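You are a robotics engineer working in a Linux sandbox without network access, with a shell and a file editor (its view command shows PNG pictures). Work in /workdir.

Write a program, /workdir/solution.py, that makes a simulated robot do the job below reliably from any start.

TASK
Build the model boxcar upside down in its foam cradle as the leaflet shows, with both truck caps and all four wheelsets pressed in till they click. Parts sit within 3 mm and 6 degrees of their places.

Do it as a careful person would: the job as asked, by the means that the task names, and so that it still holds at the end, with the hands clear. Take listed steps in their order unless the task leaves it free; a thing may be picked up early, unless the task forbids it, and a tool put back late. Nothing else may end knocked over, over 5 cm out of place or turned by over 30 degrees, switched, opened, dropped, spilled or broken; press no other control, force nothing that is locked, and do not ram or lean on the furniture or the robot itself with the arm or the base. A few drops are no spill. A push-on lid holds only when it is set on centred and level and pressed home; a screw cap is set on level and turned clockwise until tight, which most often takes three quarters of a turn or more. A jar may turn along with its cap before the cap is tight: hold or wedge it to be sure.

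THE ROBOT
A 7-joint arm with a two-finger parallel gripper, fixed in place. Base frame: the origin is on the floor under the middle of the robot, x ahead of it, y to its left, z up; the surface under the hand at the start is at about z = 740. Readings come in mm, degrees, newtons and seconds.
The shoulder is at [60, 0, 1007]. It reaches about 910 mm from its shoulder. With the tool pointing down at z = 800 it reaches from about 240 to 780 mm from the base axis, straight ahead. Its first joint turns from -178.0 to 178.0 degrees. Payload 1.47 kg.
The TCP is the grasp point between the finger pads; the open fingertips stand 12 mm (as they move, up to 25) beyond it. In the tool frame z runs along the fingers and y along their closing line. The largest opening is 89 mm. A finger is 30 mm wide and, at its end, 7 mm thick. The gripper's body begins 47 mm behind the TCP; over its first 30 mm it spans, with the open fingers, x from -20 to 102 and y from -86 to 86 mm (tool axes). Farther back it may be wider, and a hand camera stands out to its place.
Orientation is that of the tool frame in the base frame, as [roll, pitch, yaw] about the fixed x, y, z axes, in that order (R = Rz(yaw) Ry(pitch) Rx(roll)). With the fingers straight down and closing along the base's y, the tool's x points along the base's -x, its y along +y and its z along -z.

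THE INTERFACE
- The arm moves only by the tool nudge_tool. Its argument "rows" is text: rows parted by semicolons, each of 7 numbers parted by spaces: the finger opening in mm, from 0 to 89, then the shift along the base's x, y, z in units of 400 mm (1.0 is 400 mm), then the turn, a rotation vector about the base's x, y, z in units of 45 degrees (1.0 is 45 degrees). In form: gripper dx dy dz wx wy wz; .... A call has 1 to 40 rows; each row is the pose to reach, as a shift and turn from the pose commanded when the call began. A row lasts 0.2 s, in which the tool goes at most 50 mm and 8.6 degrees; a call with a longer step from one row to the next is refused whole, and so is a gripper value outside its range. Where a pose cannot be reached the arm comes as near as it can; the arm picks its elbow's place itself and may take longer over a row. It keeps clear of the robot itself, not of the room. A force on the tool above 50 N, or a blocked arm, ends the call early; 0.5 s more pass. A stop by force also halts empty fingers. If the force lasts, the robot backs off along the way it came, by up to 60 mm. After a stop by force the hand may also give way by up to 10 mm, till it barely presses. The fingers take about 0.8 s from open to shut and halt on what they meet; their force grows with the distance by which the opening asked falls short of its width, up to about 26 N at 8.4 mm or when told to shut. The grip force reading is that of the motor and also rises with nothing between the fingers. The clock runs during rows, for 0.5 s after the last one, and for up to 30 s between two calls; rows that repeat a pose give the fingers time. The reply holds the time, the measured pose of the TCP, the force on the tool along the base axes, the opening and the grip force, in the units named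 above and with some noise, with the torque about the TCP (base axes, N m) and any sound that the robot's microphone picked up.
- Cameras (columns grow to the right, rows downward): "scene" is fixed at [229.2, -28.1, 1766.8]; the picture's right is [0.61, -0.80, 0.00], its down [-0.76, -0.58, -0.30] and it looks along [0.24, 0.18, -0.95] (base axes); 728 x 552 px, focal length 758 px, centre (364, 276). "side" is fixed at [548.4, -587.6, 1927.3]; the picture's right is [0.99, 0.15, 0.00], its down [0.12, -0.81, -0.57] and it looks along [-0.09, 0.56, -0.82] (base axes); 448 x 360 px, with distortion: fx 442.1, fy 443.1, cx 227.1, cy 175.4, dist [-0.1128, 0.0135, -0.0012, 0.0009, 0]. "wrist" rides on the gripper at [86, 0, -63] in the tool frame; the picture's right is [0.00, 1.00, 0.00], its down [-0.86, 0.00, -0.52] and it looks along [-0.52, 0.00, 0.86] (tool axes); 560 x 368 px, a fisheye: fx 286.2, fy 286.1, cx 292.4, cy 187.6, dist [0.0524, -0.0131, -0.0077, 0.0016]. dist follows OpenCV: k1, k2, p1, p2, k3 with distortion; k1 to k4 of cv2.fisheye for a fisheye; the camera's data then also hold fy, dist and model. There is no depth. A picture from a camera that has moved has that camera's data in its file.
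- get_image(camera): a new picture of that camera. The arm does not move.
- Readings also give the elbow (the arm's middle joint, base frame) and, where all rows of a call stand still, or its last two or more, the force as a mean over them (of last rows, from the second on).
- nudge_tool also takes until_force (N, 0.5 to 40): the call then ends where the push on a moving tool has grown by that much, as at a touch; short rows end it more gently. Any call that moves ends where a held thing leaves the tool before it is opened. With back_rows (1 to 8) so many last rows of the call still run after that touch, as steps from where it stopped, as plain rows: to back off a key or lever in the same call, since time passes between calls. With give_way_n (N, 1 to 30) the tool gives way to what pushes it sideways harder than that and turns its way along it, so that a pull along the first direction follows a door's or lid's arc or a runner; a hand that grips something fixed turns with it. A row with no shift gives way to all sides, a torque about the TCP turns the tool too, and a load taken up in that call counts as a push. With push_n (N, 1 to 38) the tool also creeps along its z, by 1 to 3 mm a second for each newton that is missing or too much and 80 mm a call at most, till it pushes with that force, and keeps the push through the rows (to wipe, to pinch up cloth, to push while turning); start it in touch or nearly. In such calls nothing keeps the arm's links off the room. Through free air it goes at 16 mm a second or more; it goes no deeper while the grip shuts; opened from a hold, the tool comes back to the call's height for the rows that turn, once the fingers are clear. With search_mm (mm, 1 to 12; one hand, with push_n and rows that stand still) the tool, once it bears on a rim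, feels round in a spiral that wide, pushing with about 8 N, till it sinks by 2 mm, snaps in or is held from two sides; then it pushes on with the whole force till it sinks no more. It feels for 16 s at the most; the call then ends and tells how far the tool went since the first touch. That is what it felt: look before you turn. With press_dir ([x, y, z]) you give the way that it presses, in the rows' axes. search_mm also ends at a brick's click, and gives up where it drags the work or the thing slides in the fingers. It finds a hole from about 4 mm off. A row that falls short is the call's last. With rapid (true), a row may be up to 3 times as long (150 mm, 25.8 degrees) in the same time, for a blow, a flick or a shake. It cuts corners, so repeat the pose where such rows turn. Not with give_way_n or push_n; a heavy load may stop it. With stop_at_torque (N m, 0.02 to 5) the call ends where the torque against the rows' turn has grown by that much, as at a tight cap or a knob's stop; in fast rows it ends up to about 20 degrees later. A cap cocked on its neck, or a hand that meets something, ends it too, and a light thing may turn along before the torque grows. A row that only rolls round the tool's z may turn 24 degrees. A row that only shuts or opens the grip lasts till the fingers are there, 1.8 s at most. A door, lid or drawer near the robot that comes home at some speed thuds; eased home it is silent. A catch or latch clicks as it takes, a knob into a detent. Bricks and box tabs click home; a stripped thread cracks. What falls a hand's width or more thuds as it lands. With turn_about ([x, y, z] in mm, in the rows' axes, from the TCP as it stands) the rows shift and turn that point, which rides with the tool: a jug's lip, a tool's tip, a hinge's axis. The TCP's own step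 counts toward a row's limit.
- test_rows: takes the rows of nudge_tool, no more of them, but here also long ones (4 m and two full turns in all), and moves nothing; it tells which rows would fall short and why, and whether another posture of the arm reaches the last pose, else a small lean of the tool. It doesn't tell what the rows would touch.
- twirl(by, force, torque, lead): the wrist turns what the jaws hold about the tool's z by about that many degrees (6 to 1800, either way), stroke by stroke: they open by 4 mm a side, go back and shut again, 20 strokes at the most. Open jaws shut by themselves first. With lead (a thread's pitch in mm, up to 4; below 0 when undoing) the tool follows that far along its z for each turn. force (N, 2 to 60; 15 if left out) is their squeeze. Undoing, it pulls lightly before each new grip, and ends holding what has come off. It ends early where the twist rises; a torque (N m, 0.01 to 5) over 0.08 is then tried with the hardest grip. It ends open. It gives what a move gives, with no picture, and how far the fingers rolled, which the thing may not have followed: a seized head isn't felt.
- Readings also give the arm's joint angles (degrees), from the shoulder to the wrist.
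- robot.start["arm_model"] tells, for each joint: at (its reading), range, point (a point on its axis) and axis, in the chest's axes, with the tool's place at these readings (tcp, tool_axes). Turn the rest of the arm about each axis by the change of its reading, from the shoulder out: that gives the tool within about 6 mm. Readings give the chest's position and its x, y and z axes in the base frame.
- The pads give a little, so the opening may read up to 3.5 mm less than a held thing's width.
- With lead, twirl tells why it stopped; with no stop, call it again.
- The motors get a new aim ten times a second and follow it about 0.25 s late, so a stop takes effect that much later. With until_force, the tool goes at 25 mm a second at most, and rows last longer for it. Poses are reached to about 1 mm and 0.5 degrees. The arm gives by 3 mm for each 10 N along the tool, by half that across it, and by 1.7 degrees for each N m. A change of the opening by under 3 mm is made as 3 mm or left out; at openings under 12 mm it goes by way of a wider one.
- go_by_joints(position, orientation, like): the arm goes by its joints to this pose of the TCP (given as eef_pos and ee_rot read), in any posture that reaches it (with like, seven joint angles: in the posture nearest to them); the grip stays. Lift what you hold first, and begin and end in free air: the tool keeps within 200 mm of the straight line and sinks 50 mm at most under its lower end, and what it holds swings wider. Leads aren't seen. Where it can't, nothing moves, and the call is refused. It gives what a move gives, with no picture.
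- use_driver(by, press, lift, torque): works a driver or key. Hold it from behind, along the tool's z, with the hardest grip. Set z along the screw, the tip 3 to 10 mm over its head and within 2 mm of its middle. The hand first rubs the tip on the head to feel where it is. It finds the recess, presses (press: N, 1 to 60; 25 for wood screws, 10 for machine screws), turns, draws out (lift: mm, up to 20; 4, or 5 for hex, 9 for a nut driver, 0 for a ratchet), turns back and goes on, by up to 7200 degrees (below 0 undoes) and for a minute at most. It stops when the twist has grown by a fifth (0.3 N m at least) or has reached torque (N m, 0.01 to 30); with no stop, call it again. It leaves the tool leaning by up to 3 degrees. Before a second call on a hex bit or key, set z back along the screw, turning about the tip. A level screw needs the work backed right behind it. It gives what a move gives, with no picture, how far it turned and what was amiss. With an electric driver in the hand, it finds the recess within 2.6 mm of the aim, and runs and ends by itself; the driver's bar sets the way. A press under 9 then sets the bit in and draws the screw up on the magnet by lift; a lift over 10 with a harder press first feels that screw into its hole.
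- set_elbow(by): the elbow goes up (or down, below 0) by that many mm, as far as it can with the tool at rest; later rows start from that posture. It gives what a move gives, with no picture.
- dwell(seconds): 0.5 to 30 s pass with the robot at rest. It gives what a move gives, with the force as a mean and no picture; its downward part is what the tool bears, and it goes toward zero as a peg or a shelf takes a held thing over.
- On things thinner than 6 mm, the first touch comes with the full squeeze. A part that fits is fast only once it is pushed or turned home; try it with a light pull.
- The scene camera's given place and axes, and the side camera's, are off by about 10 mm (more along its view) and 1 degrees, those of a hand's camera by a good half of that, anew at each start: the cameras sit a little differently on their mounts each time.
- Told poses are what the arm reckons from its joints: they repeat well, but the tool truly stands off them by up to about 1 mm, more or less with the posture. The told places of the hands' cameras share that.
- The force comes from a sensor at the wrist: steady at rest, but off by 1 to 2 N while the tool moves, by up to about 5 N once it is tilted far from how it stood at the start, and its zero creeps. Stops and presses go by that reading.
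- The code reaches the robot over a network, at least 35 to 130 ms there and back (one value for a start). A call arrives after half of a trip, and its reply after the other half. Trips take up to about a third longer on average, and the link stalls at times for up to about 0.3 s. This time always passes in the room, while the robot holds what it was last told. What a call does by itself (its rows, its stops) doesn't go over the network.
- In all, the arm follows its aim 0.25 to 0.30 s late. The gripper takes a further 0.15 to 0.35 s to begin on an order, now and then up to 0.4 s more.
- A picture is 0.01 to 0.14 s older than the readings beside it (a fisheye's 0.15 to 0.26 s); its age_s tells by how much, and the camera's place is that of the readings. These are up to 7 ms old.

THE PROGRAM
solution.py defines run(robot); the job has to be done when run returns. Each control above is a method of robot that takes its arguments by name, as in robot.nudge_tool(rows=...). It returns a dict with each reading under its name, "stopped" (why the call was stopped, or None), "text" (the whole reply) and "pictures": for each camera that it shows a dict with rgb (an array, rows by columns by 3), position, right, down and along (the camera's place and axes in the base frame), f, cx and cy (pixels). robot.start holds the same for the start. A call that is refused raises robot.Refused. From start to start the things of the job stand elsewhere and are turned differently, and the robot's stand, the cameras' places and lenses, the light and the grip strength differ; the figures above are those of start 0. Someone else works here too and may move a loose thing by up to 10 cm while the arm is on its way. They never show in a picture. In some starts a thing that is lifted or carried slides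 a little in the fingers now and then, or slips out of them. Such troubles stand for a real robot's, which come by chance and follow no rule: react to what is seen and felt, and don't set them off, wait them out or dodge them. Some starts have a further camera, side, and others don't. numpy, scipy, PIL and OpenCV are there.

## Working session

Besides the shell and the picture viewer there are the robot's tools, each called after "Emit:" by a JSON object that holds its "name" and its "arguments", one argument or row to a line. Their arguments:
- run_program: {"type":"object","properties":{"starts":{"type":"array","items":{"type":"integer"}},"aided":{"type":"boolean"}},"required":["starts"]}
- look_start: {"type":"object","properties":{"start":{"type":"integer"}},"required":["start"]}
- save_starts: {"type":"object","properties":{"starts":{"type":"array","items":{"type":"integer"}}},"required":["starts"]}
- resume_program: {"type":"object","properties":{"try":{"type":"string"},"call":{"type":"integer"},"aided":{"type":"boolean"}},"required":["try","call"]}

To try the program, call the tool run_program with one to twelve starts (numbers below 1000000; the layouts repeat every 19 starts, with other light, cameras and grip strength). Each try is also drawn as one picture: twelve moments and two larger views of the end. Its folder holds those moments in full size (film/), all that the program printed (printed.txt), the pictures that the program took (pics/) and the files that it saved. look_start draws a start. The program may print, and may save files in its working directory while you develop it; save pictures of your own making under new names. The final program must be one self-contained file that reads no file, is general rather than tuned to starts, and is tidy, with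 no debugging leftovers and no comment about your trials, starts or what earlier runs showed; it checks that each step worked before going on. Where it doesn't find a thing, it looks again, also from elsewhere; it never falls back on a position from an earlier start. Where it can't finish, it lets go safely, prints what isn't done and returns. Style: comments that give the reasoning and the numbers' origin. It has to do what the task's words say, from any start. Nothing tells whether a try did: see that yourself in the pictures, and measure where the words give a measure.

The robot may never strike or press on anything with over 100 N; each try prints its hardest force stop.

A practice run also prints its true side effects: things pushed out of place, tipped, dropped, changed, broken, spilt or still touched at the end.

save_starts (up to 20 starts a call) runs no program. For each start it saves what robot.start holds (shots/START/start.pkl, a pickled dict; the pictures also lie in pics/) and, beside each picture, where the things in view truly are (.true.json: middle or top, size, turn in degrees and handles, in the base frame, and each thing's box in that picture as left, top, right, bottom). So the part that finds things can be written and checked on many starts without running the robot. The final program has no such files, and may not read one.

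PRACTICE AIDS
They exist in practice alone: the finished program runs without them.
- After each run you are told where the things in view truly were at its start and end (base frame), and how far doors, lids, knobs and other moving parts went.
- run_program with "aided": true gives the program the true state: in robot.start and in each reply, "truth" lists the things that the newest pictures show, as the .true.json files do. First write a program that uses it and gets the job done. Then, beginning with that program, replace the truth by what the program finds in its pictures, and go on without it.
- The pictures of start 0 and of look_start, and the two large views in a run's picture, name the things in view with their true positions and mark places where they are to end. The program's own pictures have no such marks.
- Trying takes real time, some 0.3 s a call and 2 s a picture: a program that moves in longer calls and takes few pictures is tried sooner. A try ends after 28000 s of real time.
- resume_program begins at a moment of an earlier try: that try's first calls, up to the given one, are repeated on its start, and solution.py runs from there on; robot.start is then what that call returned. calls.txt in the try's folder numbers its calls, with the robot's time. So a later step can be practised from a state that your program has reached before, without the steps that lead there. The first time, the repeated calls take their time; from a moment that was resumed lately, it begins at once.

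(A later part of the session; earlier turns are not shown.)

```bash
cd /workdir; sed -n 330,800p solution.py
```

```text
        points = RANDOM.uniform(self.low, self.high, (20000, 3))
        centre = points[np.any([solid.contains(points) for solid in self.shape.solids], axis=0)].mean(0)
        faces = ConvexHull(self.shape.corners - centre).equations
        return centre, faces[:, :3] / -faces[:, 3:]

    def rest(self, down):
        """Which of its directions ends up down, if it is let go with this one down.

        It tips onto the face that lies under its centre of mass, again and again.
        """
        faces = self.hull[1]
        for _ in range(6):
            down = faces[(down @ faces.T).argmax(-1)]
        return unit(down)


WEIGHT = Kind(
    "steel weight", 1,
    Shape([Solid([oblong(43, 11), (PIN, 0, 3), (-PIN, 0, 3)], 2, 0, 9)]), 180,
    [Grip((x, 0, 2), 0.5, 9, 22) for x in (0, -25, 25)], rolls=(0, 180))
UNDERFRAME = Kind(
    "underframe", 1,
    Shape([Solid([oblong(113.7, 23), (POST, 0, 4), (-POST, 0, 4)], 2, 0, PLATE), box(-48.2, 48.2, -15, 15, PLATE, 13)]
          + [box(a * 104.7, a * 113.7, b * 4.6, b * 7.5, PLATE, 7) for a in SIDES for b in SIDES], spacing=1.5), 180,
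    [Grip((x, 0, 6), 4.3, 13, 30) for x in (0, -28, 28)])
COUPLER = Kind(
    "coupler", 2,
    Shape([Solid([(0, 0, 8.5), (0, 0, 3.9)], 2, 0, RING), box(7, 34.4, -4, 4, 0, RING),
           Solid([KNUCKLE], 2, 0, 10)], spacing=0.8), 360,
    # The knuckle is three times as tall as the ring. The pads end just short of the underframe's ribs.
    [Grip((50.5, 0, 0.8), 0.5, 10, 12, (180,), exact=True), Grip((38, 0, 1), 0.5, 10, 12),
     Grip((0, 0, 0.5), 0.5, RING, 17), Grip((18.75, 0, 0.5), 0.5, RING, 54.5, (90, 270))])
TRUCK = Kind(
    "truck frame", 2,
    Shape([Solid([oblong(7, 20), (0, 0, 4)], 2, 0, BOLSTER)]
          + [Solid([SIDE_FRAME], 1, s * 20, s * 24) for s in SIDES], spacing=0.8), 180,
    [Grip((0, 0, 5), 0.5, 16, 48), Grip((0, 0, 0.8), 0.5, BOLSTER, 14, (90, 270))]
    + [Grip((0, s * 22, 7), 6, 16, 4) for s in SIDES])
CAP = Kind(
    "truck cap", 2,
    Shape([Solid([(0, 0, 7), (0, 0, 3.7)], 2, 0, 10.7)], spacing=0.8, blanks=[Solid([(0, 0, 5)], 2, 7, 10.7)]), 0,
    [Grip((0, 0, 3), 0.5, 10.7, 14, range(0, 360, 15))])
WHEELSET = Kind(
    "wheelset", 4,
    Shape([Solid([(0, 0, 2.25)], 1, -14.75, 14.75, marked_ends=True)]
          + [Solid([(0, 0, radius)], 1, s * a, s * b) for s in SIDES
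             for radius, a, b in ((10.5, 14.75, 15.75), (9.5, 15.75, 18.7), (1.4, 18.7, 25))], spacing=0.8), 180,
    [Grip((0, 0, 3.3), 3.3, 9.5, 37.4)] + [Grip((0, s * 8, -7), -10, 1, 21, (90, 270)) for s in SIDES]
    + [Grip((0, s * 16.7, 3.3), 3.3, 9.5, 4) for s in SIDES],
    rolls=range(0, 360, 2))
HOLDER = Kind("wheelset holder", 1, Shape([box(-88, 88, -26, 26, 0, 7)], spacing=2), 180, [])
KINDS = (UNDERFRAME, TRUCK, WEIGHT, COUPLER, WHEELSET, CAP, HOLDER)


def tip_length(opening):
    """How far the fingertips stand beyond the TCP: they swing on 55 mm links (checked by touch)."""
    return np.sqrt(55.0**2 - (opening / 2 - 9.0) ** 2) - 29.8


# A finger's outline from its tip up: (from, to, thickness behind the pad's face).
FINGER = ((0, 18, 7), (18, 38, 14), (38, 54, 22), (52, 80, 42))


@functools.lru_cache(None)
def finger_screen(opening):
    """What the fingers hide from the hand's camera, a millimetre too large all round."""
    tip, y = tip_length(opening), opening / 2
    return Shape([], blanks=[box(-16.5, 16.5, s * (y - 0.5), s * (y + thick + 1), tip - top, tip - foot + 1)
                             for s in SIDES for foot, top, thick in FINGER])


# ---------------------------------------------------------------- fitting shapes to pictures

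class Guess:
    """A pose to be fitted, with the spread of what is known beforehand (mm and degrees, own axes)."""

    def __init__(self, T, spread):
        self.T, self.prior, self.spread = T.copy(), T.copy(), np.array(spread, float)


def told_pose(picture):
    axes = np.c_[picture["right"], picture["down"], picture["along"]]
    return pose(picture["position"], Rotation.from_matrix(axes).as_matrix())


class View:
    """A picture with its lens, the tool's pose and the opening of the fingers at that moment."""

    def __init__(self, picture, tool, mount, opening=None):
        self.rgb = np.asarray(picture["rgb"], np.float32)[..., :3]
        self.focal = np.array([picture["f"], picture.get("fy", picture["f"])])
        self.centre = np.array([picture["cx"], picture["cy"]])
        self.fisheye = picture.get("model") == "fisheye"
        self.dist = np.array(picture.get("dist", np.zeros(5)), float)
        self.tool, self.mount, self.opening = tool, mount, opening
        self.slack = Guess(np.eye(4), [1e-4] * 6)
        # The root evens out the grain. Differences of hue count double: they have a third of the grain.
        tones = cv2.GaussianBlur(np.sqrt(self.rgb + 8) * 16, (0, 0), 0.5)
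        self.tones = 2 * tones - tones.mean(-1, keepdims=True)

    def tensor(self):
        """The structure tensor: the local means of gx gx, gx gy and gy gy, over all colours."""
        gx, gy = (cv2.Sobel(self.tones, -1, *order) / 8 for order in ((1, 0), (0, 1)))
        return cv2.GaussianBlur(np.dstack([(a * b).sum(-1) for a, b in ((gx, gx), (gx, gy), (gy, gy))]), (0, 0), 1)

    def camera(self):
        return self.tool @ self.slack.T @ self.mount.T

    def project(self, points):
        """Pixels for points in the camera's frame."""
        x, z, k = points[..., :2], points[..., 2:], self.dist
        if self.fisheye:
            t = np.arctan2(norm(x)[..., None], z)
            q = unit(x) * t * (1 + k[0] * t**2 + k[1] * t**4 + k[2] * t**6 + k[3] * t**8)
        else:
            q = x / np.maximum(z, 1e-3)
            r2 = np.minimum(norm(q)[..., None] ** 2, 2.0)
            q = q * (1 + k[0] * r2 + k[1] * r2**2 + k[4] * r2**3)
        return q * self.focal + self.centre

    def pixels(self, points):
        """Pixels for points in the base frame."""
        return self.project(apply(inv(self.camera()), points))

    def framed(self, uv, margin=3):
        height, width = self.rgb.shape[:2]
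        inside = (uv >= margin).all(-1) & (uv <= np.array([width, height]) - 1 - margin).all(-1)
        # The fisheye's corners are black from about 1.05 focal lengths out.
        return inside & (norm((uv - self.centre) / self.focal) < 1.0)


def sample(image, uv):
    """Bilinear samples of a picture at an array of pixels."""
    x = np.clip(uv[..., 0], 0, image.shape[1] - 1.001)
    y = np.clip(uv[..., 1], 0, image.shape[0] - 1.001)
    i, j = y.astype(int), x.astype(int)
    a, b = (y - i)[..., None], (x - j)[..., None]
    return ((image[i, j] * (1 - b) + image[i, j + 1] * b) * (1 - a)
            + (image[i + 1, j] * (1 - b) + image[i + 1, j + 1] * b) * a)


def sharpness(tensor, normals, grain):
    """How much of the change in the picture runs along these normals, 0 to 1; little if it is faint."""
    (xx, xy, yy), (x, y) = np.moveaxis(tensor, -1, 0), np.moveaxis(normals, -1, 0)
    return (xx * x * x + 2 * xy * x * y + yy * y * y) / (xx + yy + grain)


class Sighting:
    """One shape in one view. Its guess is in the tool's frame if it is held, else in the base frame.

    The screens are other sightings in that view which may stand in front of it.
    """

    def __init__(self, view, shape, guess, held=False, screens=()):
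        self.view, self.shape, self.guess, self.held, self.screens = view, shape, guess, held, list(screens)

    def in_camera(self):
        camera = self.view.mount.T if self.held else self.view.camera()
        return inv(camera) @ self.guess.T

    def outline(self):
        """Finds the edge points in sight, their pixels, and the outward normals in the picture."""
        view, T = self.view, self.in_camera()
        rows, outer = self.shape.seen_edges(inv(T)[:3, 3])
        points = apply(T, rows[:, 0])
        uv = view.project(points)
        seen = view.framed(uv) & (points[:, 2] > 10)
        screens = [(s.shape, s.in_camera()) for s in self.screens]
        if view.opening is not None:
            screens.append((finger_screen(round(view.opening)), inv(view.mount.T)))
        for shape, S in screens:
            seen[seen] = ~shape.hides(apply(inv(S), points[seen]), inv(S)[:3, 3])
        rows, points, self.uv = rows[seen], points[seen], uv[seen]
        self.points, self.outer = rows[:, 0], outer[seen]
        along = view.project(points + 0.1 * rows[:, 1] @ T[:3, :3].T) - self.uv
        outward = view.project(points + 0.1 * (rows[:, 2] + rows[:, 3]) @ T[:3, :3].T) - self.uv
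        self.normals = unit(along[:, ::-1] * [1, -1])
        self.normals *= np.where((self.normals * outward).sum(1) < 0, -1, 1)[:, None]
        # Points that crowd on one pixel (far or foreshortened edges) share a single vote.
        self.share = np.minimum(1.0, norm(along) * 10 * self.shape.spacing / 2)
        return self

    def contrast(self, steps):
        """The change of colour per pixel across each edge point, at these distances from it."""
        uv = self.uv[:, None] + self.normals[:, None] * steps[:, None]
        across = self.normals[:, None] * 0.5
        along = across[..., ::-1] * [2, -2]
        change = sum(sample(self.view.tones, uv + k * along + across)
                     - sample(self.view.tones, uv + k * along - across) for k in (-1, 0, 1))
        return norm(change) / 3

    def match(self, reach):
        """Pairs each edge point with the likeliest edge in the picture within so many pixels."""
        self.outline()
        steps = np.arange(-np.ceil(reach) - 1, np.ceil(reach) + 1.1, 0.5)
        c = self.contrast(steps)
        peaks = (c[:, 1:-1] >= c[:, :-2]) & (c[:, 1:-1] > c[:, 2:])
        k = 1 + np.argmax(peaks * np.sqrt(c[:, 1:-1]) * np.exp(-(steps[1:-1] / reach) ** 2), axis=1)
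        i = np.arange(len(k))
        before, peak, after = c[i, k - 1], c[i, k], c[i, k + 1]
        self.gaps = steps[k] + 0.25 * np.clip((after - before) / (2 * peak - before - after + 1e-6), -1, 1)
        self.targets = self.uv + self.normals * self.gaps[:, None]
        # Grain and soft shadows change by up to 3 levels a pixel, true edges by 6 and more.
        self.strength = peaks.any(1) * peak**4 / (peak**4 + 5.0**4)
        self.weights = self.strength * self.share * np.where(self.outer, 1.0, 0.3)

    def equations(self, scale):
        """The residuals, their robust weights, and their slopes by each guess that they depend on."""
        view, T = self.view, self.in_camera()
        points = apply(T, self.points)
        uv = view.project(points)
        residuals = ((self.targets - uv) * self.normals).sum(1)
        slope = np.stack([((view.project(points + 0.01 * e) - uv) * self.normals).sum(1) * 100
                          for e in np.eye(3)], axis=1)

        def by_twist(frame):
            g = slope @ frame[:3, :3]
            return np.c_[g, np.radians(np.cross(apply(inv(frame), points), g))]

        slopes = {self.guess: by_twist(T), view.mount: -by_twist(np.eye(4))}
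        if not self.held:
            slopes[view.slack] = -by_twist(inv(view.mount.T))
        return residuals, self.weights / (1 + (residuals / scale) ** 2) ** 2, slopes

    def support(self, moves):
        """For each move of the guess: how much of the shape then lies on edges, and at which pixels."""
        if not len(self.outline().points):
            return np.zeros(len(moves)), None
        every = len(self.points) // 200 + 1
        points = np.c_[self.points, np.ones(len(self.points))][::every]
        uv = self.view.project(np.einsum("nij,mj->nmi", (self.in_camera() @ moves)[:, :3], points))
        tensor = cv2.remap(self.view.tensor, uv.astype(np.float32), None, cv2.INTER_LINEAR)
        return every * sharpness(tensor, self.normals[::every], 20) ** 2 @ self.share[::every], uv

    def leads(self, moves):
        """Poses, of those that these moves lead to, that put the most of the shape on edges; best first."""
        start, (scores, uv) = self.guess.T, self.support(np.array(moves))
        while scores.max() > 0:
            best = scores.argmax()
            yield start @ moves[best]
            scores[norm(uv - uv[best]).max(1) < 5] = 0

    def hunt(self, moves, tries=3):
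        """Fits the guess from where it is and from the best leads, and keeps the likeliest outcome."""
        guess, start, results = self.guess, self.guess.T, []
        for T in [start, *itertools.islice(self.leads(moves), tries)]:
            guess.T = guess.prior = T
            fit([self], [guess], (3, 2, 1.5))
            results.append((self.evidence() - 2 * min(norm((guess.T - start)[:3, 3]), 2), guess.T))
        guess.T = guess.prior = max(results, key=lambda result: result[0])[1]

    def swivel(self, reach):
        """Turns the guess about its z to where the shape lies best on the edges."""
        turns = [flat(yaw=yaw) for yaw in range(-reach, reach + 1)]
        self.guess.T = self.guess.prior = next(self.leads(turns), self.guess.T)

    def evidence(self):
        """A vote for each edge point that lies on an edge of its own direction, and some off for the others."""
        self.match(1.5)
        aligned = sharpness(sample(self.view.tensor, self.targets), self.normals, 4)
        return self.share @ (self.strength * aligned * np.exp(-self.gaps**2) - 0.25)

    def agreement(self):
        """The share of the outline that lies within about a pixel of an edge in the picture."""
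        self.match(1.5)
        votes = self.share * self.outer
        return (votes * self.strength * np.exp(-self.gaps**2 / 2)).sum() / max(votes.sum(), 8.0)


def fit(sightings, guesses, reaches=(5, 3, 2, 1.5, 1.5)):
    """Moves the guesses till the shapes lie on their edges: Gauss-Newton with a shrinking search."""
    at = {g: slice(6 * k, 6 * k + 6) for k, g in enumerate(guesses)}
    for reach in reaches:
        for sighting in sightings:
            sighting.match(reach)
        for _ in range(3):
            H = np.diag(np.concatenate([g.spread**-2.0 for g in guesses]))
            b = H @ np.concatenate([untwist(inv(g.T) @ g.prior) for g in guesses])
            for sighting in sightings:
                residuals, weights, slopes = sighting.equations(0.8 * reach)
                slopes = {g: J for g, J in slopes.items() if g in at}
                for g, J in slopes.items():
                    b[at[g]] += J.T @ (weights * residuals)
                    for h, K in slopes.items():
                        H[at[g], at[h]] += J.T @ (K * weights[:, None])
            step = np.linalg.solve(H, b)
            for g in guesses:
                g.T = g.T @ twist(step[at[g]])


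def register(sightings):
    """Finds their view's slack, from shapes whose poses are known.

    The arm's reckoning and the body's play in its cradle add up to 3 mm. That is more than a fit
    pulls in where edges run side by side, so the fit is also tried from the best of a grid of shifts.
    """
    view, results = sightings[0].view, []
    shifts = np.array(list(itertools.product(np.arange(-3.5, 3.6, 0.25), np.arange(-2.5, 2.6, 0.25), [0])))
    moves = view.tool @ twists(np.c_[-shifts, 0 * shifts]) @ inv(view.tool)
    scores = sum(s.support(inv(s.guess.T) @ moves @ s.guess.T)[0] for s in sightings)
    start = np.zeros(3)
    for doubt in (0, 12, 12, 12):  # where little is in sight, a dozen votes may come by chance
        view.slack.T = pose(start)
        fit(sightings, [view.slack], (2, 1.5))
        merit = sum(s.evidence() for s in sightings) - 5 * norm(view.slack.T[:3, 3]) ** 2 - doubt
        results.append((merit, view.slack.T))
        start = shifts[scores.argmax()]
        scores[norm(shifts - start) < 0.8] = 0
    view.slack.T = max(results, key=lambda result: result[0])[1]


# ---------------------------------------------------------------- clearance
# A block is a box in space, as four rows: its middle and its three half edges.

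def block(x0, x1, y0, y1, z0, z1):
    low, high = np.array([x0, y0, z0], float), np.array([x1, y1, z1], float)
    return np.vstack([(low + high) / 2, np.diag(abs(high - low) / 2)])


def placed(T, blocks):
    moved = np.reshape(blocks, (-1, 4, 3)) @ T[:3, :3].T
    moved[:, 0] += T[:3, 3]
    return moved


def bounds(solid):
    return block(*np.c_[solid.corners.min(0), solid.corners.max(0)].ravel())


@functools.lru_cache(None)
def blocks_of(shape):
    return np.array([bounds(solid) for solid in shape.solids])


def parting(a, b, axes):
    """The widest gap between blocks a and b along any of these axes; below 0 where they overlap."""
    def along(rows):
        return abs(axes @ np.swapaxes(rows, -1, -2)).sum(-1)

    gaps = along(a[..., :1, :] - b[..., :1, :]) - along(a[..., 1:, :]) - along(b[..., 1:, :])
    return np.where(norm(axes) > 0.5, gaps, -np.inf).max(-1)


def clearance(moving, standing, enough=25.0):
    """The least gap between two sets of blocks, by the separating axis test."""
    near = parting(moving[:, None], standing[None], unit(standing[None, :, 1:])) < enough
    if not near.any():
        return enough
    a, b = (blocks[k] for blocks, k in zip((moving, standing), np.nonzero(near)))
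    A, B = unit(a[:, 1:]), unit(b[:, 1:])
    across = np.cross(A[:, :, None], B[:, None]).reshape(-1, 9, 3)
    across = unit(across) * (norm(across) > 1e-3)[..., None]
    return min(enough, parting(a, b, np.concatenate([A, B, across], axis=1)).min())


@functools.lru_cache(256)
def finger_blocks(opening):
    tip, y = tip_length(opening), opening / 2
    return np.array([block(-15, 15, s * y, s * (y + thick), tip - top, tip - foot)
                     for s in SIDES for foot, top, thick in FINGER])


SHOULDER = np.array([60.0, 0.0, 1007.0])


class Posture:
    """How the arm stands, with its elbow up, for a pose of the tool. The sizes are the arm model's."""

    UPPER_ARM, FOREARM = 297.7, 351.2  # from axis to axis
    # The palm and the housing, the camera and the box opposite it, the last joint and its plug, and
    # the wrist's bend; measured from afar, with 4 mm to spare.
    HAND = np.array([block(-24, 24, -58, 58, -77, -45), block(-44, 44, -61, 61, -150, -77),
                     block(0, 105, -24, 24, -100, -45), block(-64, 0, -22, 22, -120, -72),
                     block(-52, 52, -52, 52, -300, -150), block(-16, 16, -64, 0, -180, -145)])
    WRIST = block(-50, 70, -55, 55, -50, 55)
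    LINK = block(-48, 48, -108, 55, -330, 48)  # the forearm bows out to the right

    def __init__(self, tool):
        self.tool, along = tool, tool[:3, 2]
        # The wrist bends about an axis 247 mm up the tool and 76 mm off it, towards the forearm.
        centre = foot = tool[:3, 3] - 247 * along
        for _ in range(4):
            ray = centre - SHOULDER
            span, outward = norm(ray), unit(ray * [1, 1, 0])
            cosine = (self.FOREARM**2 + span**2 - self.UPPER_ARM**2) / (2 * self.FOREARM * span)
            # The forearm's axis runs 12.75 degrees steeper than the line from the elbow to the wrist.
            slope = np.arccos(min(cosine, 1)) + np.radians(12.75) - np.arcsin(ray[2] / span)
            forearm = outward * np.cos(slope) - UP * np.sin(slope)
            offset = unit(forearm - along * (forearm @ along))
            centre = foot - 76 * offset
        self.centre, self.outward, self.forearm, self.offset = centre, outward, forearm, offset
        self.left = cross(offset, along)
        self.wind = np.degrees(np.arctan2(-offset @ tool[:3, 1], offset @ tool[:3, 0]))  # the last joint
        # The arm spans 649 mm when straight. A wrist that is nearly straight or rolled over may flip,
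        # which would swing the forearm about.
        self.sound = (150 < span < 636 and forearm @ along < np.cos(np.radians(15))
                      and self.left @ cross(UP, outward) > 0)

    def blocks(self, opening):
        wrist = pose(self.centre, np.c_[self.offset, self.left, -self.tool[:3, 2]])
        link = pose(self.centre, np.c_[cross(self.left, self.forearm), self.left, self.forearm])
        return np.vstack([placed(self.tool, np.vstack([finger_blocks(opening), self.HAND])),
                          placed(wrist, self.WRIST), placed(link, self.LINK)])


# The cradle is fixed to the bench, so the furniture is known once the body has been found. The
# bench's frame lies on the table under the body's middle, with x along the body to the right and
# y towards the wall. Each block has 2 to 5 mm to spare.
TABLE_LOW, TABLE_HIGH = np.array([-395.0, -214.0]), np.array([490.0, 207.0])
CRADLE = np.array([block(-126, 126, -40, 40, 0, 29), block(-115, 115, -29, 29, 0, BODY_HEIGHT)]
                  + [block(s * POST - 4, s * POST + 4, -4, 4, 0, BODY_HEIGHT + POST_HEIGHT) for s in SIDES])
SURROUNDINGS = np.array([
    block(-900, 1200, 202, 400, -700, 1200),  # the wall
    # The shelving on the left is open between its posts, up to the rail of a shelf.
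    block(-900, -410, -215, -160, -700, 1200), block(-900, -410, 150, 400, -700, 1200),
    block(-900, -410, -215, 400, 285, 1200), block(-900, -510, -215, 400, -700, 1200)])
FURNITURE = np.array([
    block(431, 460, -41, 1, 0, 88), block(431, 460, 29, 72, 0, 117),  # the next kit's bridge piers, on the right
    block(441, 470, -111, -69, 0, 64), block(481, 500, -166, -144, 0, 87),  # its abutment and signal
    block(490, 700, -214, -70, 0, 70), block(497, 1200, -70, 207, 0, 330)])  # its girder and track; its leaflet
SHELF_POST = (-425.0, -185.0)  # the shelving's front post
TABLE_TOP = block(-410, 1200, -214, 207, -60, -3)  # sunk by 3 mm, as fingertips may come right down

# The leaflet leans back by 18 degrees. Its frame lies on the middle of its foot, with z up the sheet.
LEAFLET_LEAN = pose(turn=spin("x", -18))
LEAFLET_WIDTH, LEAFLET_HEIGHT = 420.0, 305.0


def leaflet_blocks(foot, spare=4.0):
    """The sheet, and its prop behind it as four steps."""
    x = LEAFLET_WIDTH / 2 + spare
    prop = [block(-x, x, 23 * k + 25, 140, 0, 72 * k + 72) for k in range(4)]
    return np.vstack([placed(foot @ LEAFLET_LEAN, block(-x, x, -3, 30, 0, LEAFLET_HEIGHT + 4)), placed(foot, prop)])


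# ---------------------------------------------------------------- the arm

class Trouble(Exception):
    """A step did not work; the text says why."""


def swing_and_heading(tool):
    """Splits the tool's turn into a heading, followed by a swing (a rotation vector) off the plumb."""
    axis = np.cross(-UP, tool[:3, 2])
    swing = unit(axis) * np.arctan2(norm(axis), -tool[2, 2])
    return swing, yaw_of(Rotation.from_rotvec(-swing).as_matrix() @ tool[:3, :3])


def stride(start, end, step, wound=None):
    """Poses from start (left out) to end, turning the way that keeps the last joint in its range."""
    (swing0, heading0), (swing1, heading1) = swing_and_heading(start), swing_and_heading(end)
    wind0, wind1 = Posture(start).wind, Posture(end).wind
    if wound is not None:
        wind0 = wound + wrap(wind0 - wound)
    # Heading and wind add up to the arm's bearing, which changes by less than half a turn.
    turn = wrap(heading1 + wind1 - heading0 - wind0) + wind0 - wind1
    if abs(wrap(heading1 - heading0)) < 8:
        turn = wrap(heading1 - heading0)
    degrees = abs(turn) + np.degrees(norm(swing1 - swing0))  # a row may turn by 8.6 at most
    count = int(max(1, np.ceil(norm(end[:3, 3] - start[:3, 3]) / step), np.ceil(degrees / 8)))
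    return [pose(start[:3, 3] + t * (end - start)[:3, 3],
                 Rotation.from_rotvec(swing0 + t * (swing1 - swing0)).as_matrix() @ downward(heading0 + t * turn))
            for t in np.arange(1, count + 1) / count]


class Arm:
    """Moves in absolute poses. The robot's rows count from the pose last commanded, the aim."""

    def __init__(self, robot):
        self.robot, self.heard, self.knocks = robot, [], 0
```

```bash
cd /workdir; ls runs/042_start407 runs/042_start407/pics | head -30; cat runs/042_start407/printed.txt; cat t_log.py t_pics.py t_odd.sh; cat src/z_log.py src/y0.py; cat src/k_build.py | sed -n 1,300p
```

```text
runs/042_start407:
calls.txt
film
film.png
pics
printed.txt
solution.py

runs/042_start407/pics:
000_scene.json
000_scene.png
000_side.json
000_side.png
000_wrist.json
000_wrist.png
006_wrist.json
006_wrist.png
011_wrist.json
011_wrist.png
016_wrist.json
016_wrist.png
028_wrist.json
028_wrist.png
031_wrist.json
031_wrist.png
036_wrist.json
036_wrist.png
040_wrist.json
040_wrist.png
045_wrist.json
Stopped: the coupler at the right end would not go home.
Not done: coupler at the right end, truck frame at the left end, truck frame at the right end, truck cap at the left end, truck cap at the right end, wheelset at the left end, wheelset at the left end, wheelset at the right end, wheelset at the right end.
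from dev import *
import pickle
L=pickle.load(open(sys.argv[1]+'/log.pkl','rb')); F=L['note']['body']@flat(z=-BODY_HEIGHT)
for i in eval(sys.argv[2]):
    n,kw,r=L['log'][i-1]
    if n in('test_rows',): 
        print(i,n,r['text'][:110].replace('\n',' ')); continue
    if n=='get_image': print(i,n); continue
    T=pose(r['eef_pos'],Rotation.from_euler('xyz',r['ee_rot'],degrees=True).as_matrix()); P=Posture(T)
    print(i,n[:5],{k:(v if k!='rows' else v.count(';')+1) for k,v in kw.items()},'at',apply(inv(F),T[:3,3]).round(),'tilt %.0f'%np.degrees(np.arccos(-T[2,2])),'w',r['width'],'F',np.round(r['contact_force']),'el',apply(inv(F),np.array(r['elbow'])).round(),'J',np.round(r['joint angles']).astype(int).tolist(),(r['stopped'] or '')[:90],r.get('heard') or '')
from dev import *
from drops import sheet
L,b,V=logviews(sys.argv[1]); calls=eval(sys.argv[2]); ims=[]
for v in V:
    if v.call in calls:
        im=bgr(v,.7); cv2.putText(im,str(v.call),(3,22),0,.8,(0,0,255),2); ims.append(cv2.resize(im,None,fx=float(sys.argv[4]) if sys.argv[4:] else .75,fy=float(sys.argv[4]) if sys.argv[4:] else .75,interpolation=cv2.INTER_AREA))
cv2.imwrite('v/a.png',sheet(ims,int(sys.argv[3])))
#!/bin/bash
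# the unusual lines of some tries
for r in "$@"; do echo == $r; grep -v "measure\|off \[\|final\|things\|search.*\[\]$" runs/$r/dev.txt | grep -v "down False\|shut\|press\|check" | grep -v "approach.*slide -\?[05] skew 0.*True$" | awk '!($2=="sunk" && $NF<2.2)' | sed 's/moved \[.*\]//; s/  */ /g' | cut -c1-110 | head -${N:-26}; done


# ---- development only
import pickle, time, traceback
NOTE = {}; _LOG = []
np.set_printoptions(precision=2, suppress=True, linewidth=200, legacy='1.25')
class Logged:
    def __init__(self, robot):
        self.robot, self.start, self.Refused, self.log = robot, robot.start, robot.Refused, []
    def __getattr__(self, name):
        def call(**kw):
            r = getattr(self.robot, name)(**kw)
            self.log.append((name, kw, r))
            return r
        return call
_out = open('dev.txt', 'w')
def dbg(*a):
    print(len(_LOG[0].log), *a, file=_out); _out.flush()
_run = run
def run(robot):
    r = Logged(robot); _LOG.append(r); t = time.process_time()
    try:
        _run(r)
    finally:
        print('cpu', round(time.process_time() - t), 'calls', len(r.log), 'pics', sum(n == 'get_image' for n, _, _ in r.log))
        pickle.dump(dict(start=r.start, log=r.log, note=NOTE), open('log.pkl', 'wb'))
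def snap(pilot):
    NOTE.setdefault('states', []).append((len(pilot.arm.robot.log), [(t.kind.name, t.T, t.score, t.fitted) for t in pilot.bench.things]))
def HOOK(builder): pass
# ---------------------------------------------------------------- picking up and setting down

TOUCH = 2.0  # N; open fingers fold from about 3 N on their tips


class Picker:
    """Gets a part of the wanted kind into the hand, square and upright."""

    def __init__(self, pilot):
        self.pilot, self.arm, self.bench = pilot, pilot.arm, pilot.bench
        self.grasp, self.opening = None, None
        self.last_seen = self.bench.frame[:3, 3]
        self.missing = False  # whether a part has left the hand and is yet to be found
        self.in_vain = 0      # how many searches have found nothing
        self.upset = set()    # the kinds of which a part may have been turned over
        self.puzzling = set()  # the kinds of which a part did not stand up to a close look

    def next_part(self, kind, goal):
        """The loose part of this kind that is to be taken next, and its grasps, for a hand bound for that goal."""
        def precedence(option):
            """One that lies askew may be in the way. Else it is the one that is surest and easiest."""
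            thing, grasps = option
            return not thing.askew, (grasps[0][0] if grasps else 250) + 2000 * max(0, 0.5 - thing.score)

        for _ in range(5):
            if self.missing or not self.bench.loose(kind):
                self.in_vain += not search(self.pilot, kind, self.last_seen, kind in self.upset)
                self.missing = False
                if not self.bench.loose(kind) or self.in_vain > 2:
                    break
            thing, grasps = min(((thing, ranked_grasps(thing, self.bench, Posture(goal).wind))
                                 for thing in self.bench.loose(kind)), key=precedence)
            self.last_seen = thing.middle()
            # From above, a part that is upside down looks much like one that isn't.
            if thing.sure or thing.sure is None and (kind not in self.upset or len(kind.rolls) > 1):
                return thing, grasps
            self.bench.forget(thing)
            self.missing = not examine(self.pilot, kind, thing.middle(), thing.T) and thing.askew
        raise Trouble(f"no loose {kind.name} was found")

    def take(self, thing, grasps):
        """One step towards holding the part. Tells whether it is now held so that it can be fitted."""
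        if not self.hover(thing, grasps):
            self.drag(thing)
        elif self.confirm(thing) and self.close_on(thing):
            if self.grasp.fits:
                return True
            self.set_down()
        return False

    def hover(self, thing, grasps):
        for _, self.grasp, self.opening in grasps:
            hover = self.grasp.tool(thing.T) @ flat(z=-HOVER)
            # Wide open, the fingers hide less.
            wide = not thing.askew and self.pilot.gap(Posture(hover), 89, self.bench.blocks()) > 10
            if self.pilot.travel(hover, 89 if wide else self.opening):
                return True
        return False

    def confirm(self, thing):
        """Has a close look at an upright part. Tells whether it still lies where it was last seen."""
        if thing.askew:
            dbg('approach', thing.kind.name, self.grasp)
            return True
        view, before = self.arm.look(), thing.T
        notice(view, self.bench)
        T, agreement = settle(view, thing.kind, thing.T, self.bench.level)
        dbg('approach', thing.kind.name, self.grasp, 'moved', untwist(inv(before) @ T), 'agree', round(agreement, 2), thing in self.bench.things)
        if agreement < 0.55 or thing not in self.bench.things:
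            self.bench.forget(thing)
            if thing.kind in self.puzzling and not thing.sure:
                self.doubt(thing)
                self.bench.things.append(thing)
            self.puzzling.add(thing.kind)
            return False
        # Of the headings that look alike, it keeps the one that the hand has been turned for.
        turn = yaw_of(T) - yaw_of(before)
        least_turn = wrap(turn, thing.kind.period) if thing.kind.period else 0
        thing.T = T @ flat(yaw=least_turn - turn)
        return norm((T - before)[:3, 3]) < 8 and abs(least_turn) < 12

    def drag(self, thing):
        """Pulls a part that the jaws can't get round out to open ground."""
        arm, pilot = self.arm, self.pilot
        if not thing.askew and any(map(pilot.travel, itertools.islice(pilot.viewpoints(thing.middle(), 170), 4))):
            arm.jaws(89)
            if not self.confirm(thing):
                return
        for tool, shift in itertools.islice(drags(thing, self.bench), 6):
            if pilot.travel(shifted(tool, 12 * UP), 0):
                if arm.feel(-18 * UP, TOUCH):
                    # By the arm's give, 1.5 mm further down it bears with about 5 N.
                    arm.go(shifted(arm.aim, -1.5 * UP))
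                    arm.go(shifted(arm.aim, shift), 5, rest=0, until_force=15)
                dbg('drag', thing.kind.name, shift, arm.stopped, (arm.tool - tool)[:3, 3])
                self.moved(thing, shifted(thing.T, (arm.tool - tool)[:3, 3] * [1, 1, 0]))
                self.bench.balks.append(tool)  # if the part is still there, it will be held in another way
                arm.rise(30, 8)
                return
        dbg('no way', thing.kind.name)
        self.bench.forget(thing)  # it may have been seen wrongly, so it is looked for afresh

    def close_on(self, thing):
        """Goes down round the part, shuts the jaws and lifts. Tells whether the part came along."""
        arm, grasp = self.arm, self.grasp
        if room_for(grasp.tool(thing.T), self.opening, self.bench.blocks(without=[thing])) < -0.5:
            return False
        # The tips must not be lower than planned at any opening on the way to the grip.
        longest = max(tip_length(width) for width in np.linspace(grasp.width, self.opening, 5))
        goal = grasp.tool(thing.T) @ flat(z=tip_length(grasp.width) - longest)
        way = goal[:3, 2]
        arm.jaws(self.opening)
        if not arm.go(goal @ flat(z=-26), 10):
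            return False
        # For a thin part the table is felt for, as the arm may be a millimetre off in height.
        touched = arm.feel(way * (30 if grasp.thin else 26), TOUCH, 1.5)
        short, gone = (goal - arm.tool)[:3, 3] @ way, False
        dbg('down', touched, round(short, 2))
        if short < 2.5:
            if touched:
                arm.go(arm.aim @ flat(z=tip_length(self.opening) - longest - 0.7))
            arm.jaws(0)
            dbg('shut', arm.width, grasp.width)
            if grasp.width - 3.5 < arm.width < grasp.span + 2.5:
                self.pilot.held, self.pilot.in_hand = thing, grasp.in_hand
                arm.rise(30, 8)
                return self.holds()
            gone = arm.width < 1.5 and not thing.askew  # someone may have moved it since the last look
            arm.jaws(self.opening)
        arm.go(goal @ flat(z=-HOVER), 10)
        self.bench.balks.append(goal)
        self.doubt(thing)
        if gone:
            self.lose(thing, thing.middle())
        return False

    def doubt(self, thing):
        """The part was not as it seemed, and is to be examined before it is taken again."""
        self.upset.add(thing.kind)
        thing.sure = False

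    def moved(self, thing, T):
        """Notes where a part has been put. One that was askew may have tipped any way."""
        thing.T = T
        self.last_seen = thing.middle()
        if thing.askew:
            self.doubt(thing)

    def holds(self):
        """Whether the part is still between the fingers. If it isn't, it has to be looked for."""
        pilot = self.pilot
        if pilot.held and self.arm.width < max(1.5, self.grasp.width - 4):
            dbg('LOST', pilot.held.kind.name, apply(inv(self.bench.frame), self.arm.tool[:3, 3]))
            print('LOST', pilot.held.kind.name, len(self.arm.robot.log))
            self.lose(pilot.held, self.arm.tool[:3, 3])
            pilot.held = None
        return pilot.held is not None

    def lose(self, thing, place):
        self.doubt(thing)
        self.bench.forget(thing)
        self.last_seen, self.missing = place, True

    def spots(self):
        """Free spots well within reach for the held part, the nearest first: (tool, the part as it will lie)."""
        bench, grasp, thing = self.bench, self.grasp, self.pilot.held
        obstacles, aim = bench.blocks(without=[thing]), self.arm.aim
        points = bench.cells[::2, ::2].reshape(-1, 3)
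        points = points[bench.over_table(points, 60) & (abs(norm((points - SHOULDER)[:, :2]) - 500) < 150)]
        points = points[np.argsort(norm(points - aim[:3, 3]))]
        for spare, (release, lying) in itertools.product((30, 15), grasp.releases()):
            upright = lean_of(thing.kind.righted(lying)) < 10
            heading = swing_and_heading(aim)[1] - swing_and_heading(release)[1]
            # A part that will have to be turned further gets another heading each time.
            turns = sorted(range(-180, 180, 30), key=abs) if upright else RANDOM.permutation(range(0, 360, 30))
            tried = []
            for point, turn in itertools.product(points, turns):
                if len(tried) == 3:
                    break
                if any(norm(point - other) < 60 for other in tried):
                    continue
                place = flat(*point, heading + turn)
                tool, there = place @ release, Thing(thing.kind, place @ lying)
                # Turning a part over takes room for the leaning hand.
                if (clearance(there.blocks(), obstacles[1:], 99) > spare * (1 if upright else 2)
                        and abs(Posture(tool).wind) < 140 and room_for(tool, grasp.span + 12, obstacles) > 1):
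                    there.T, there.askew = thing.kind.righted(there.T), not upright
                    grasps = [] if there.askew else ranked_grasps(there, bench, dearest=12, without=[thing])
                    if there.askew or any(cost < 12 for cost, _, _ in grasps):
                        tried.append(point)
                        yield tool, there

    def set_down(self):
        """Puts the held part on the table, where there is room for a square and upright grasp."""
        arm, pilot, thing = self.arm, self.pilot, self.pilot.held
        for tool, there in itertools.islice(self.spots(), 18):
            if pilot.travel(shifted(tool, 10 * UP)):
                arm.feel(-(10 if thing.askew else 16) * UP, TOUCH)
                dbg('set down', apply(inv(self.bench.frame), tool[:3, 3]), 'lean', round(180 - lean_of(tool)), '->', round(lean_of(there.T)), bool(arm.stopped), round((arm.tool - tool)[2, 3], 1), arm.width)
                if not self.holds():
                    return
                self.let_go()
                return self.moved(thing, there.T)
            if not self.holds():
                return
        # There is no way to any such spot, so it goes down right here, to be taken some other way.
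        arm.feel((self.bench.level - arm.tool[2, 3]) * UP, TOUCH, 3)
        dbg('put back', thing.kind.name)
        self.bench.balks.append(arm.tool)
        self.let_go()
        self.lose(thing, arm.tool[:3, 3])

    def let_go(self):
        self.pilot.held = None
        self.arm.jaws(self.grasp.span + 12)
        self.arm.go(self.arm.aim @ flat(z=-HOVER), 10)


# ---------------------------------------------------------------- building

class Seat:
    """A part's place: on the body, or in the truck of another seat.

    The lead is how far over its place the part first meets the post, the pins or the slots.
    The side is the end of the body over which the hand's camera stands while the part goes in.
    """

    def __init__(self, kind, local, lead, side, truck=None):
        self.kind, self.local, self.lead, self.side, self.truck = kind, local, lead, side, truck
        self.thing, self.clicked, self.refused = None, False, False

    def pose(self, bench):
        return (self.truck.thing.T if self.truck else bench.body) @ self.local

    def settle(self, seen, bench):
        """Notes how the part was seen to sit. Its hole leaves it half a millimetre of play at most."""
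        off = (inv(self.pose(bench)) @ seen)[:3, 3]
        turn = wrap(yaw_of(seen) - yaw_of(self.pose(bench)), self.kind.period or 360)
        self.thing.T = self.pose(bench) @ flat(*off[:2] * 0.5 / max(0.5, norm(off[:2])), 0, turn)

    def takes(self, T, bench):
        """Whether a part at T lies in this seat. Heights are seen only to about 2 mm; a truck may have swivelled."""
        off = (T - self.pose(bench))[:3, 3]
        turn = 0 if self.kind in (CAP, TRUCK) else wrap(yaw_of(T) - yaw_of(self.pose(bench)), self.kind.period)
        return norm(off * [1, 1, 0.7]) < 2.5 and lean_of(T) < 4 and abs(turn) < 6

    def fill(self, bench):
        self.thing = Thing(self.kind, self.pose(bench), fitted=True)
        bench.things.append(self.thing)

    def swivel(self, bench):
        return wrap(yaw_of(self.thing.T) - yaw_of(bench.body), 180)

    def __str__(self):
        end = "" if self.kind.count == 1 else " at the " + ("left" if self.side < 0 else "right") + " end"
        return self.kind.name + end


def leaflet_steps():
    """The seats in the leaflet's order."""
    def on_posts(kind, z):
        return [Seat(kind, flat(side * POST, 0, z, 90 - 90 * side), POST_HEIGHT - z, side) for side in SIDES]

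    trucks = on_posts(TRUCK, PLATE + RING)
    return [Seat(WEIGHT, flat(), 6, -1), Seat(UNDERFRAME, flat(), POST_HEIGHT, -1),
            *on_posts(COUPLER, PLATE), *trucks, *on_posts(CAP, PLATE + RING + BOLSTER),
            *(Seat(WHEELSET, flat(end * SLOT, 0, AXLE), 6.5, truck.side, truck) for truck in trucks for end in SIDES)]


# How far a part may rest over its place when it is let go. A cap goes its last 1.2 mm only as it
# clicks. With a wheelset, the fingertips meet the side frames 1.7 mm before the pins are down.
SHORTFALL = {CAP: 1.2, WHEELSET: 1.7}


class Builder:
    def __init__(self, pilot):
        self.pilot, self.arm, self.bench = pilot, pilot.arm, pilot.bench
        self.picker, self.seats = Picker(pilot), leaflet_steps()

    def build(self):
        for seat in self.seats:
            self.fit_part(seat)
            snap(self.pilot)
        for seat in self.seats:
            if seat.kind is TRUCK:
                self.square(seat, 2)

    def fit_part(self, seat):
        """Works on one seat till its part is seen in it, and has clicked if it is one that does."""
        picker, bench, jostled = self.picker, self.bench, True
        for _ in range(25):
            thing, grasps = picker.next_part(seat.kind, self.over(seat.pose(bench), seat.side, 25))
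            # Any work on a truck may swivel it, and a wheelset in the hand hides too much of it.
            if seat.truck and jostled and not thing.askew:
                self.square(seat.truck, 4)
                jostled = False
            if seat.takes(thing.T, bench) and not seat.refused:
                dbg('adopt', seat)
                bench.forget(thing)  # it has fallen right into its place
                seat.fill(bench)
```

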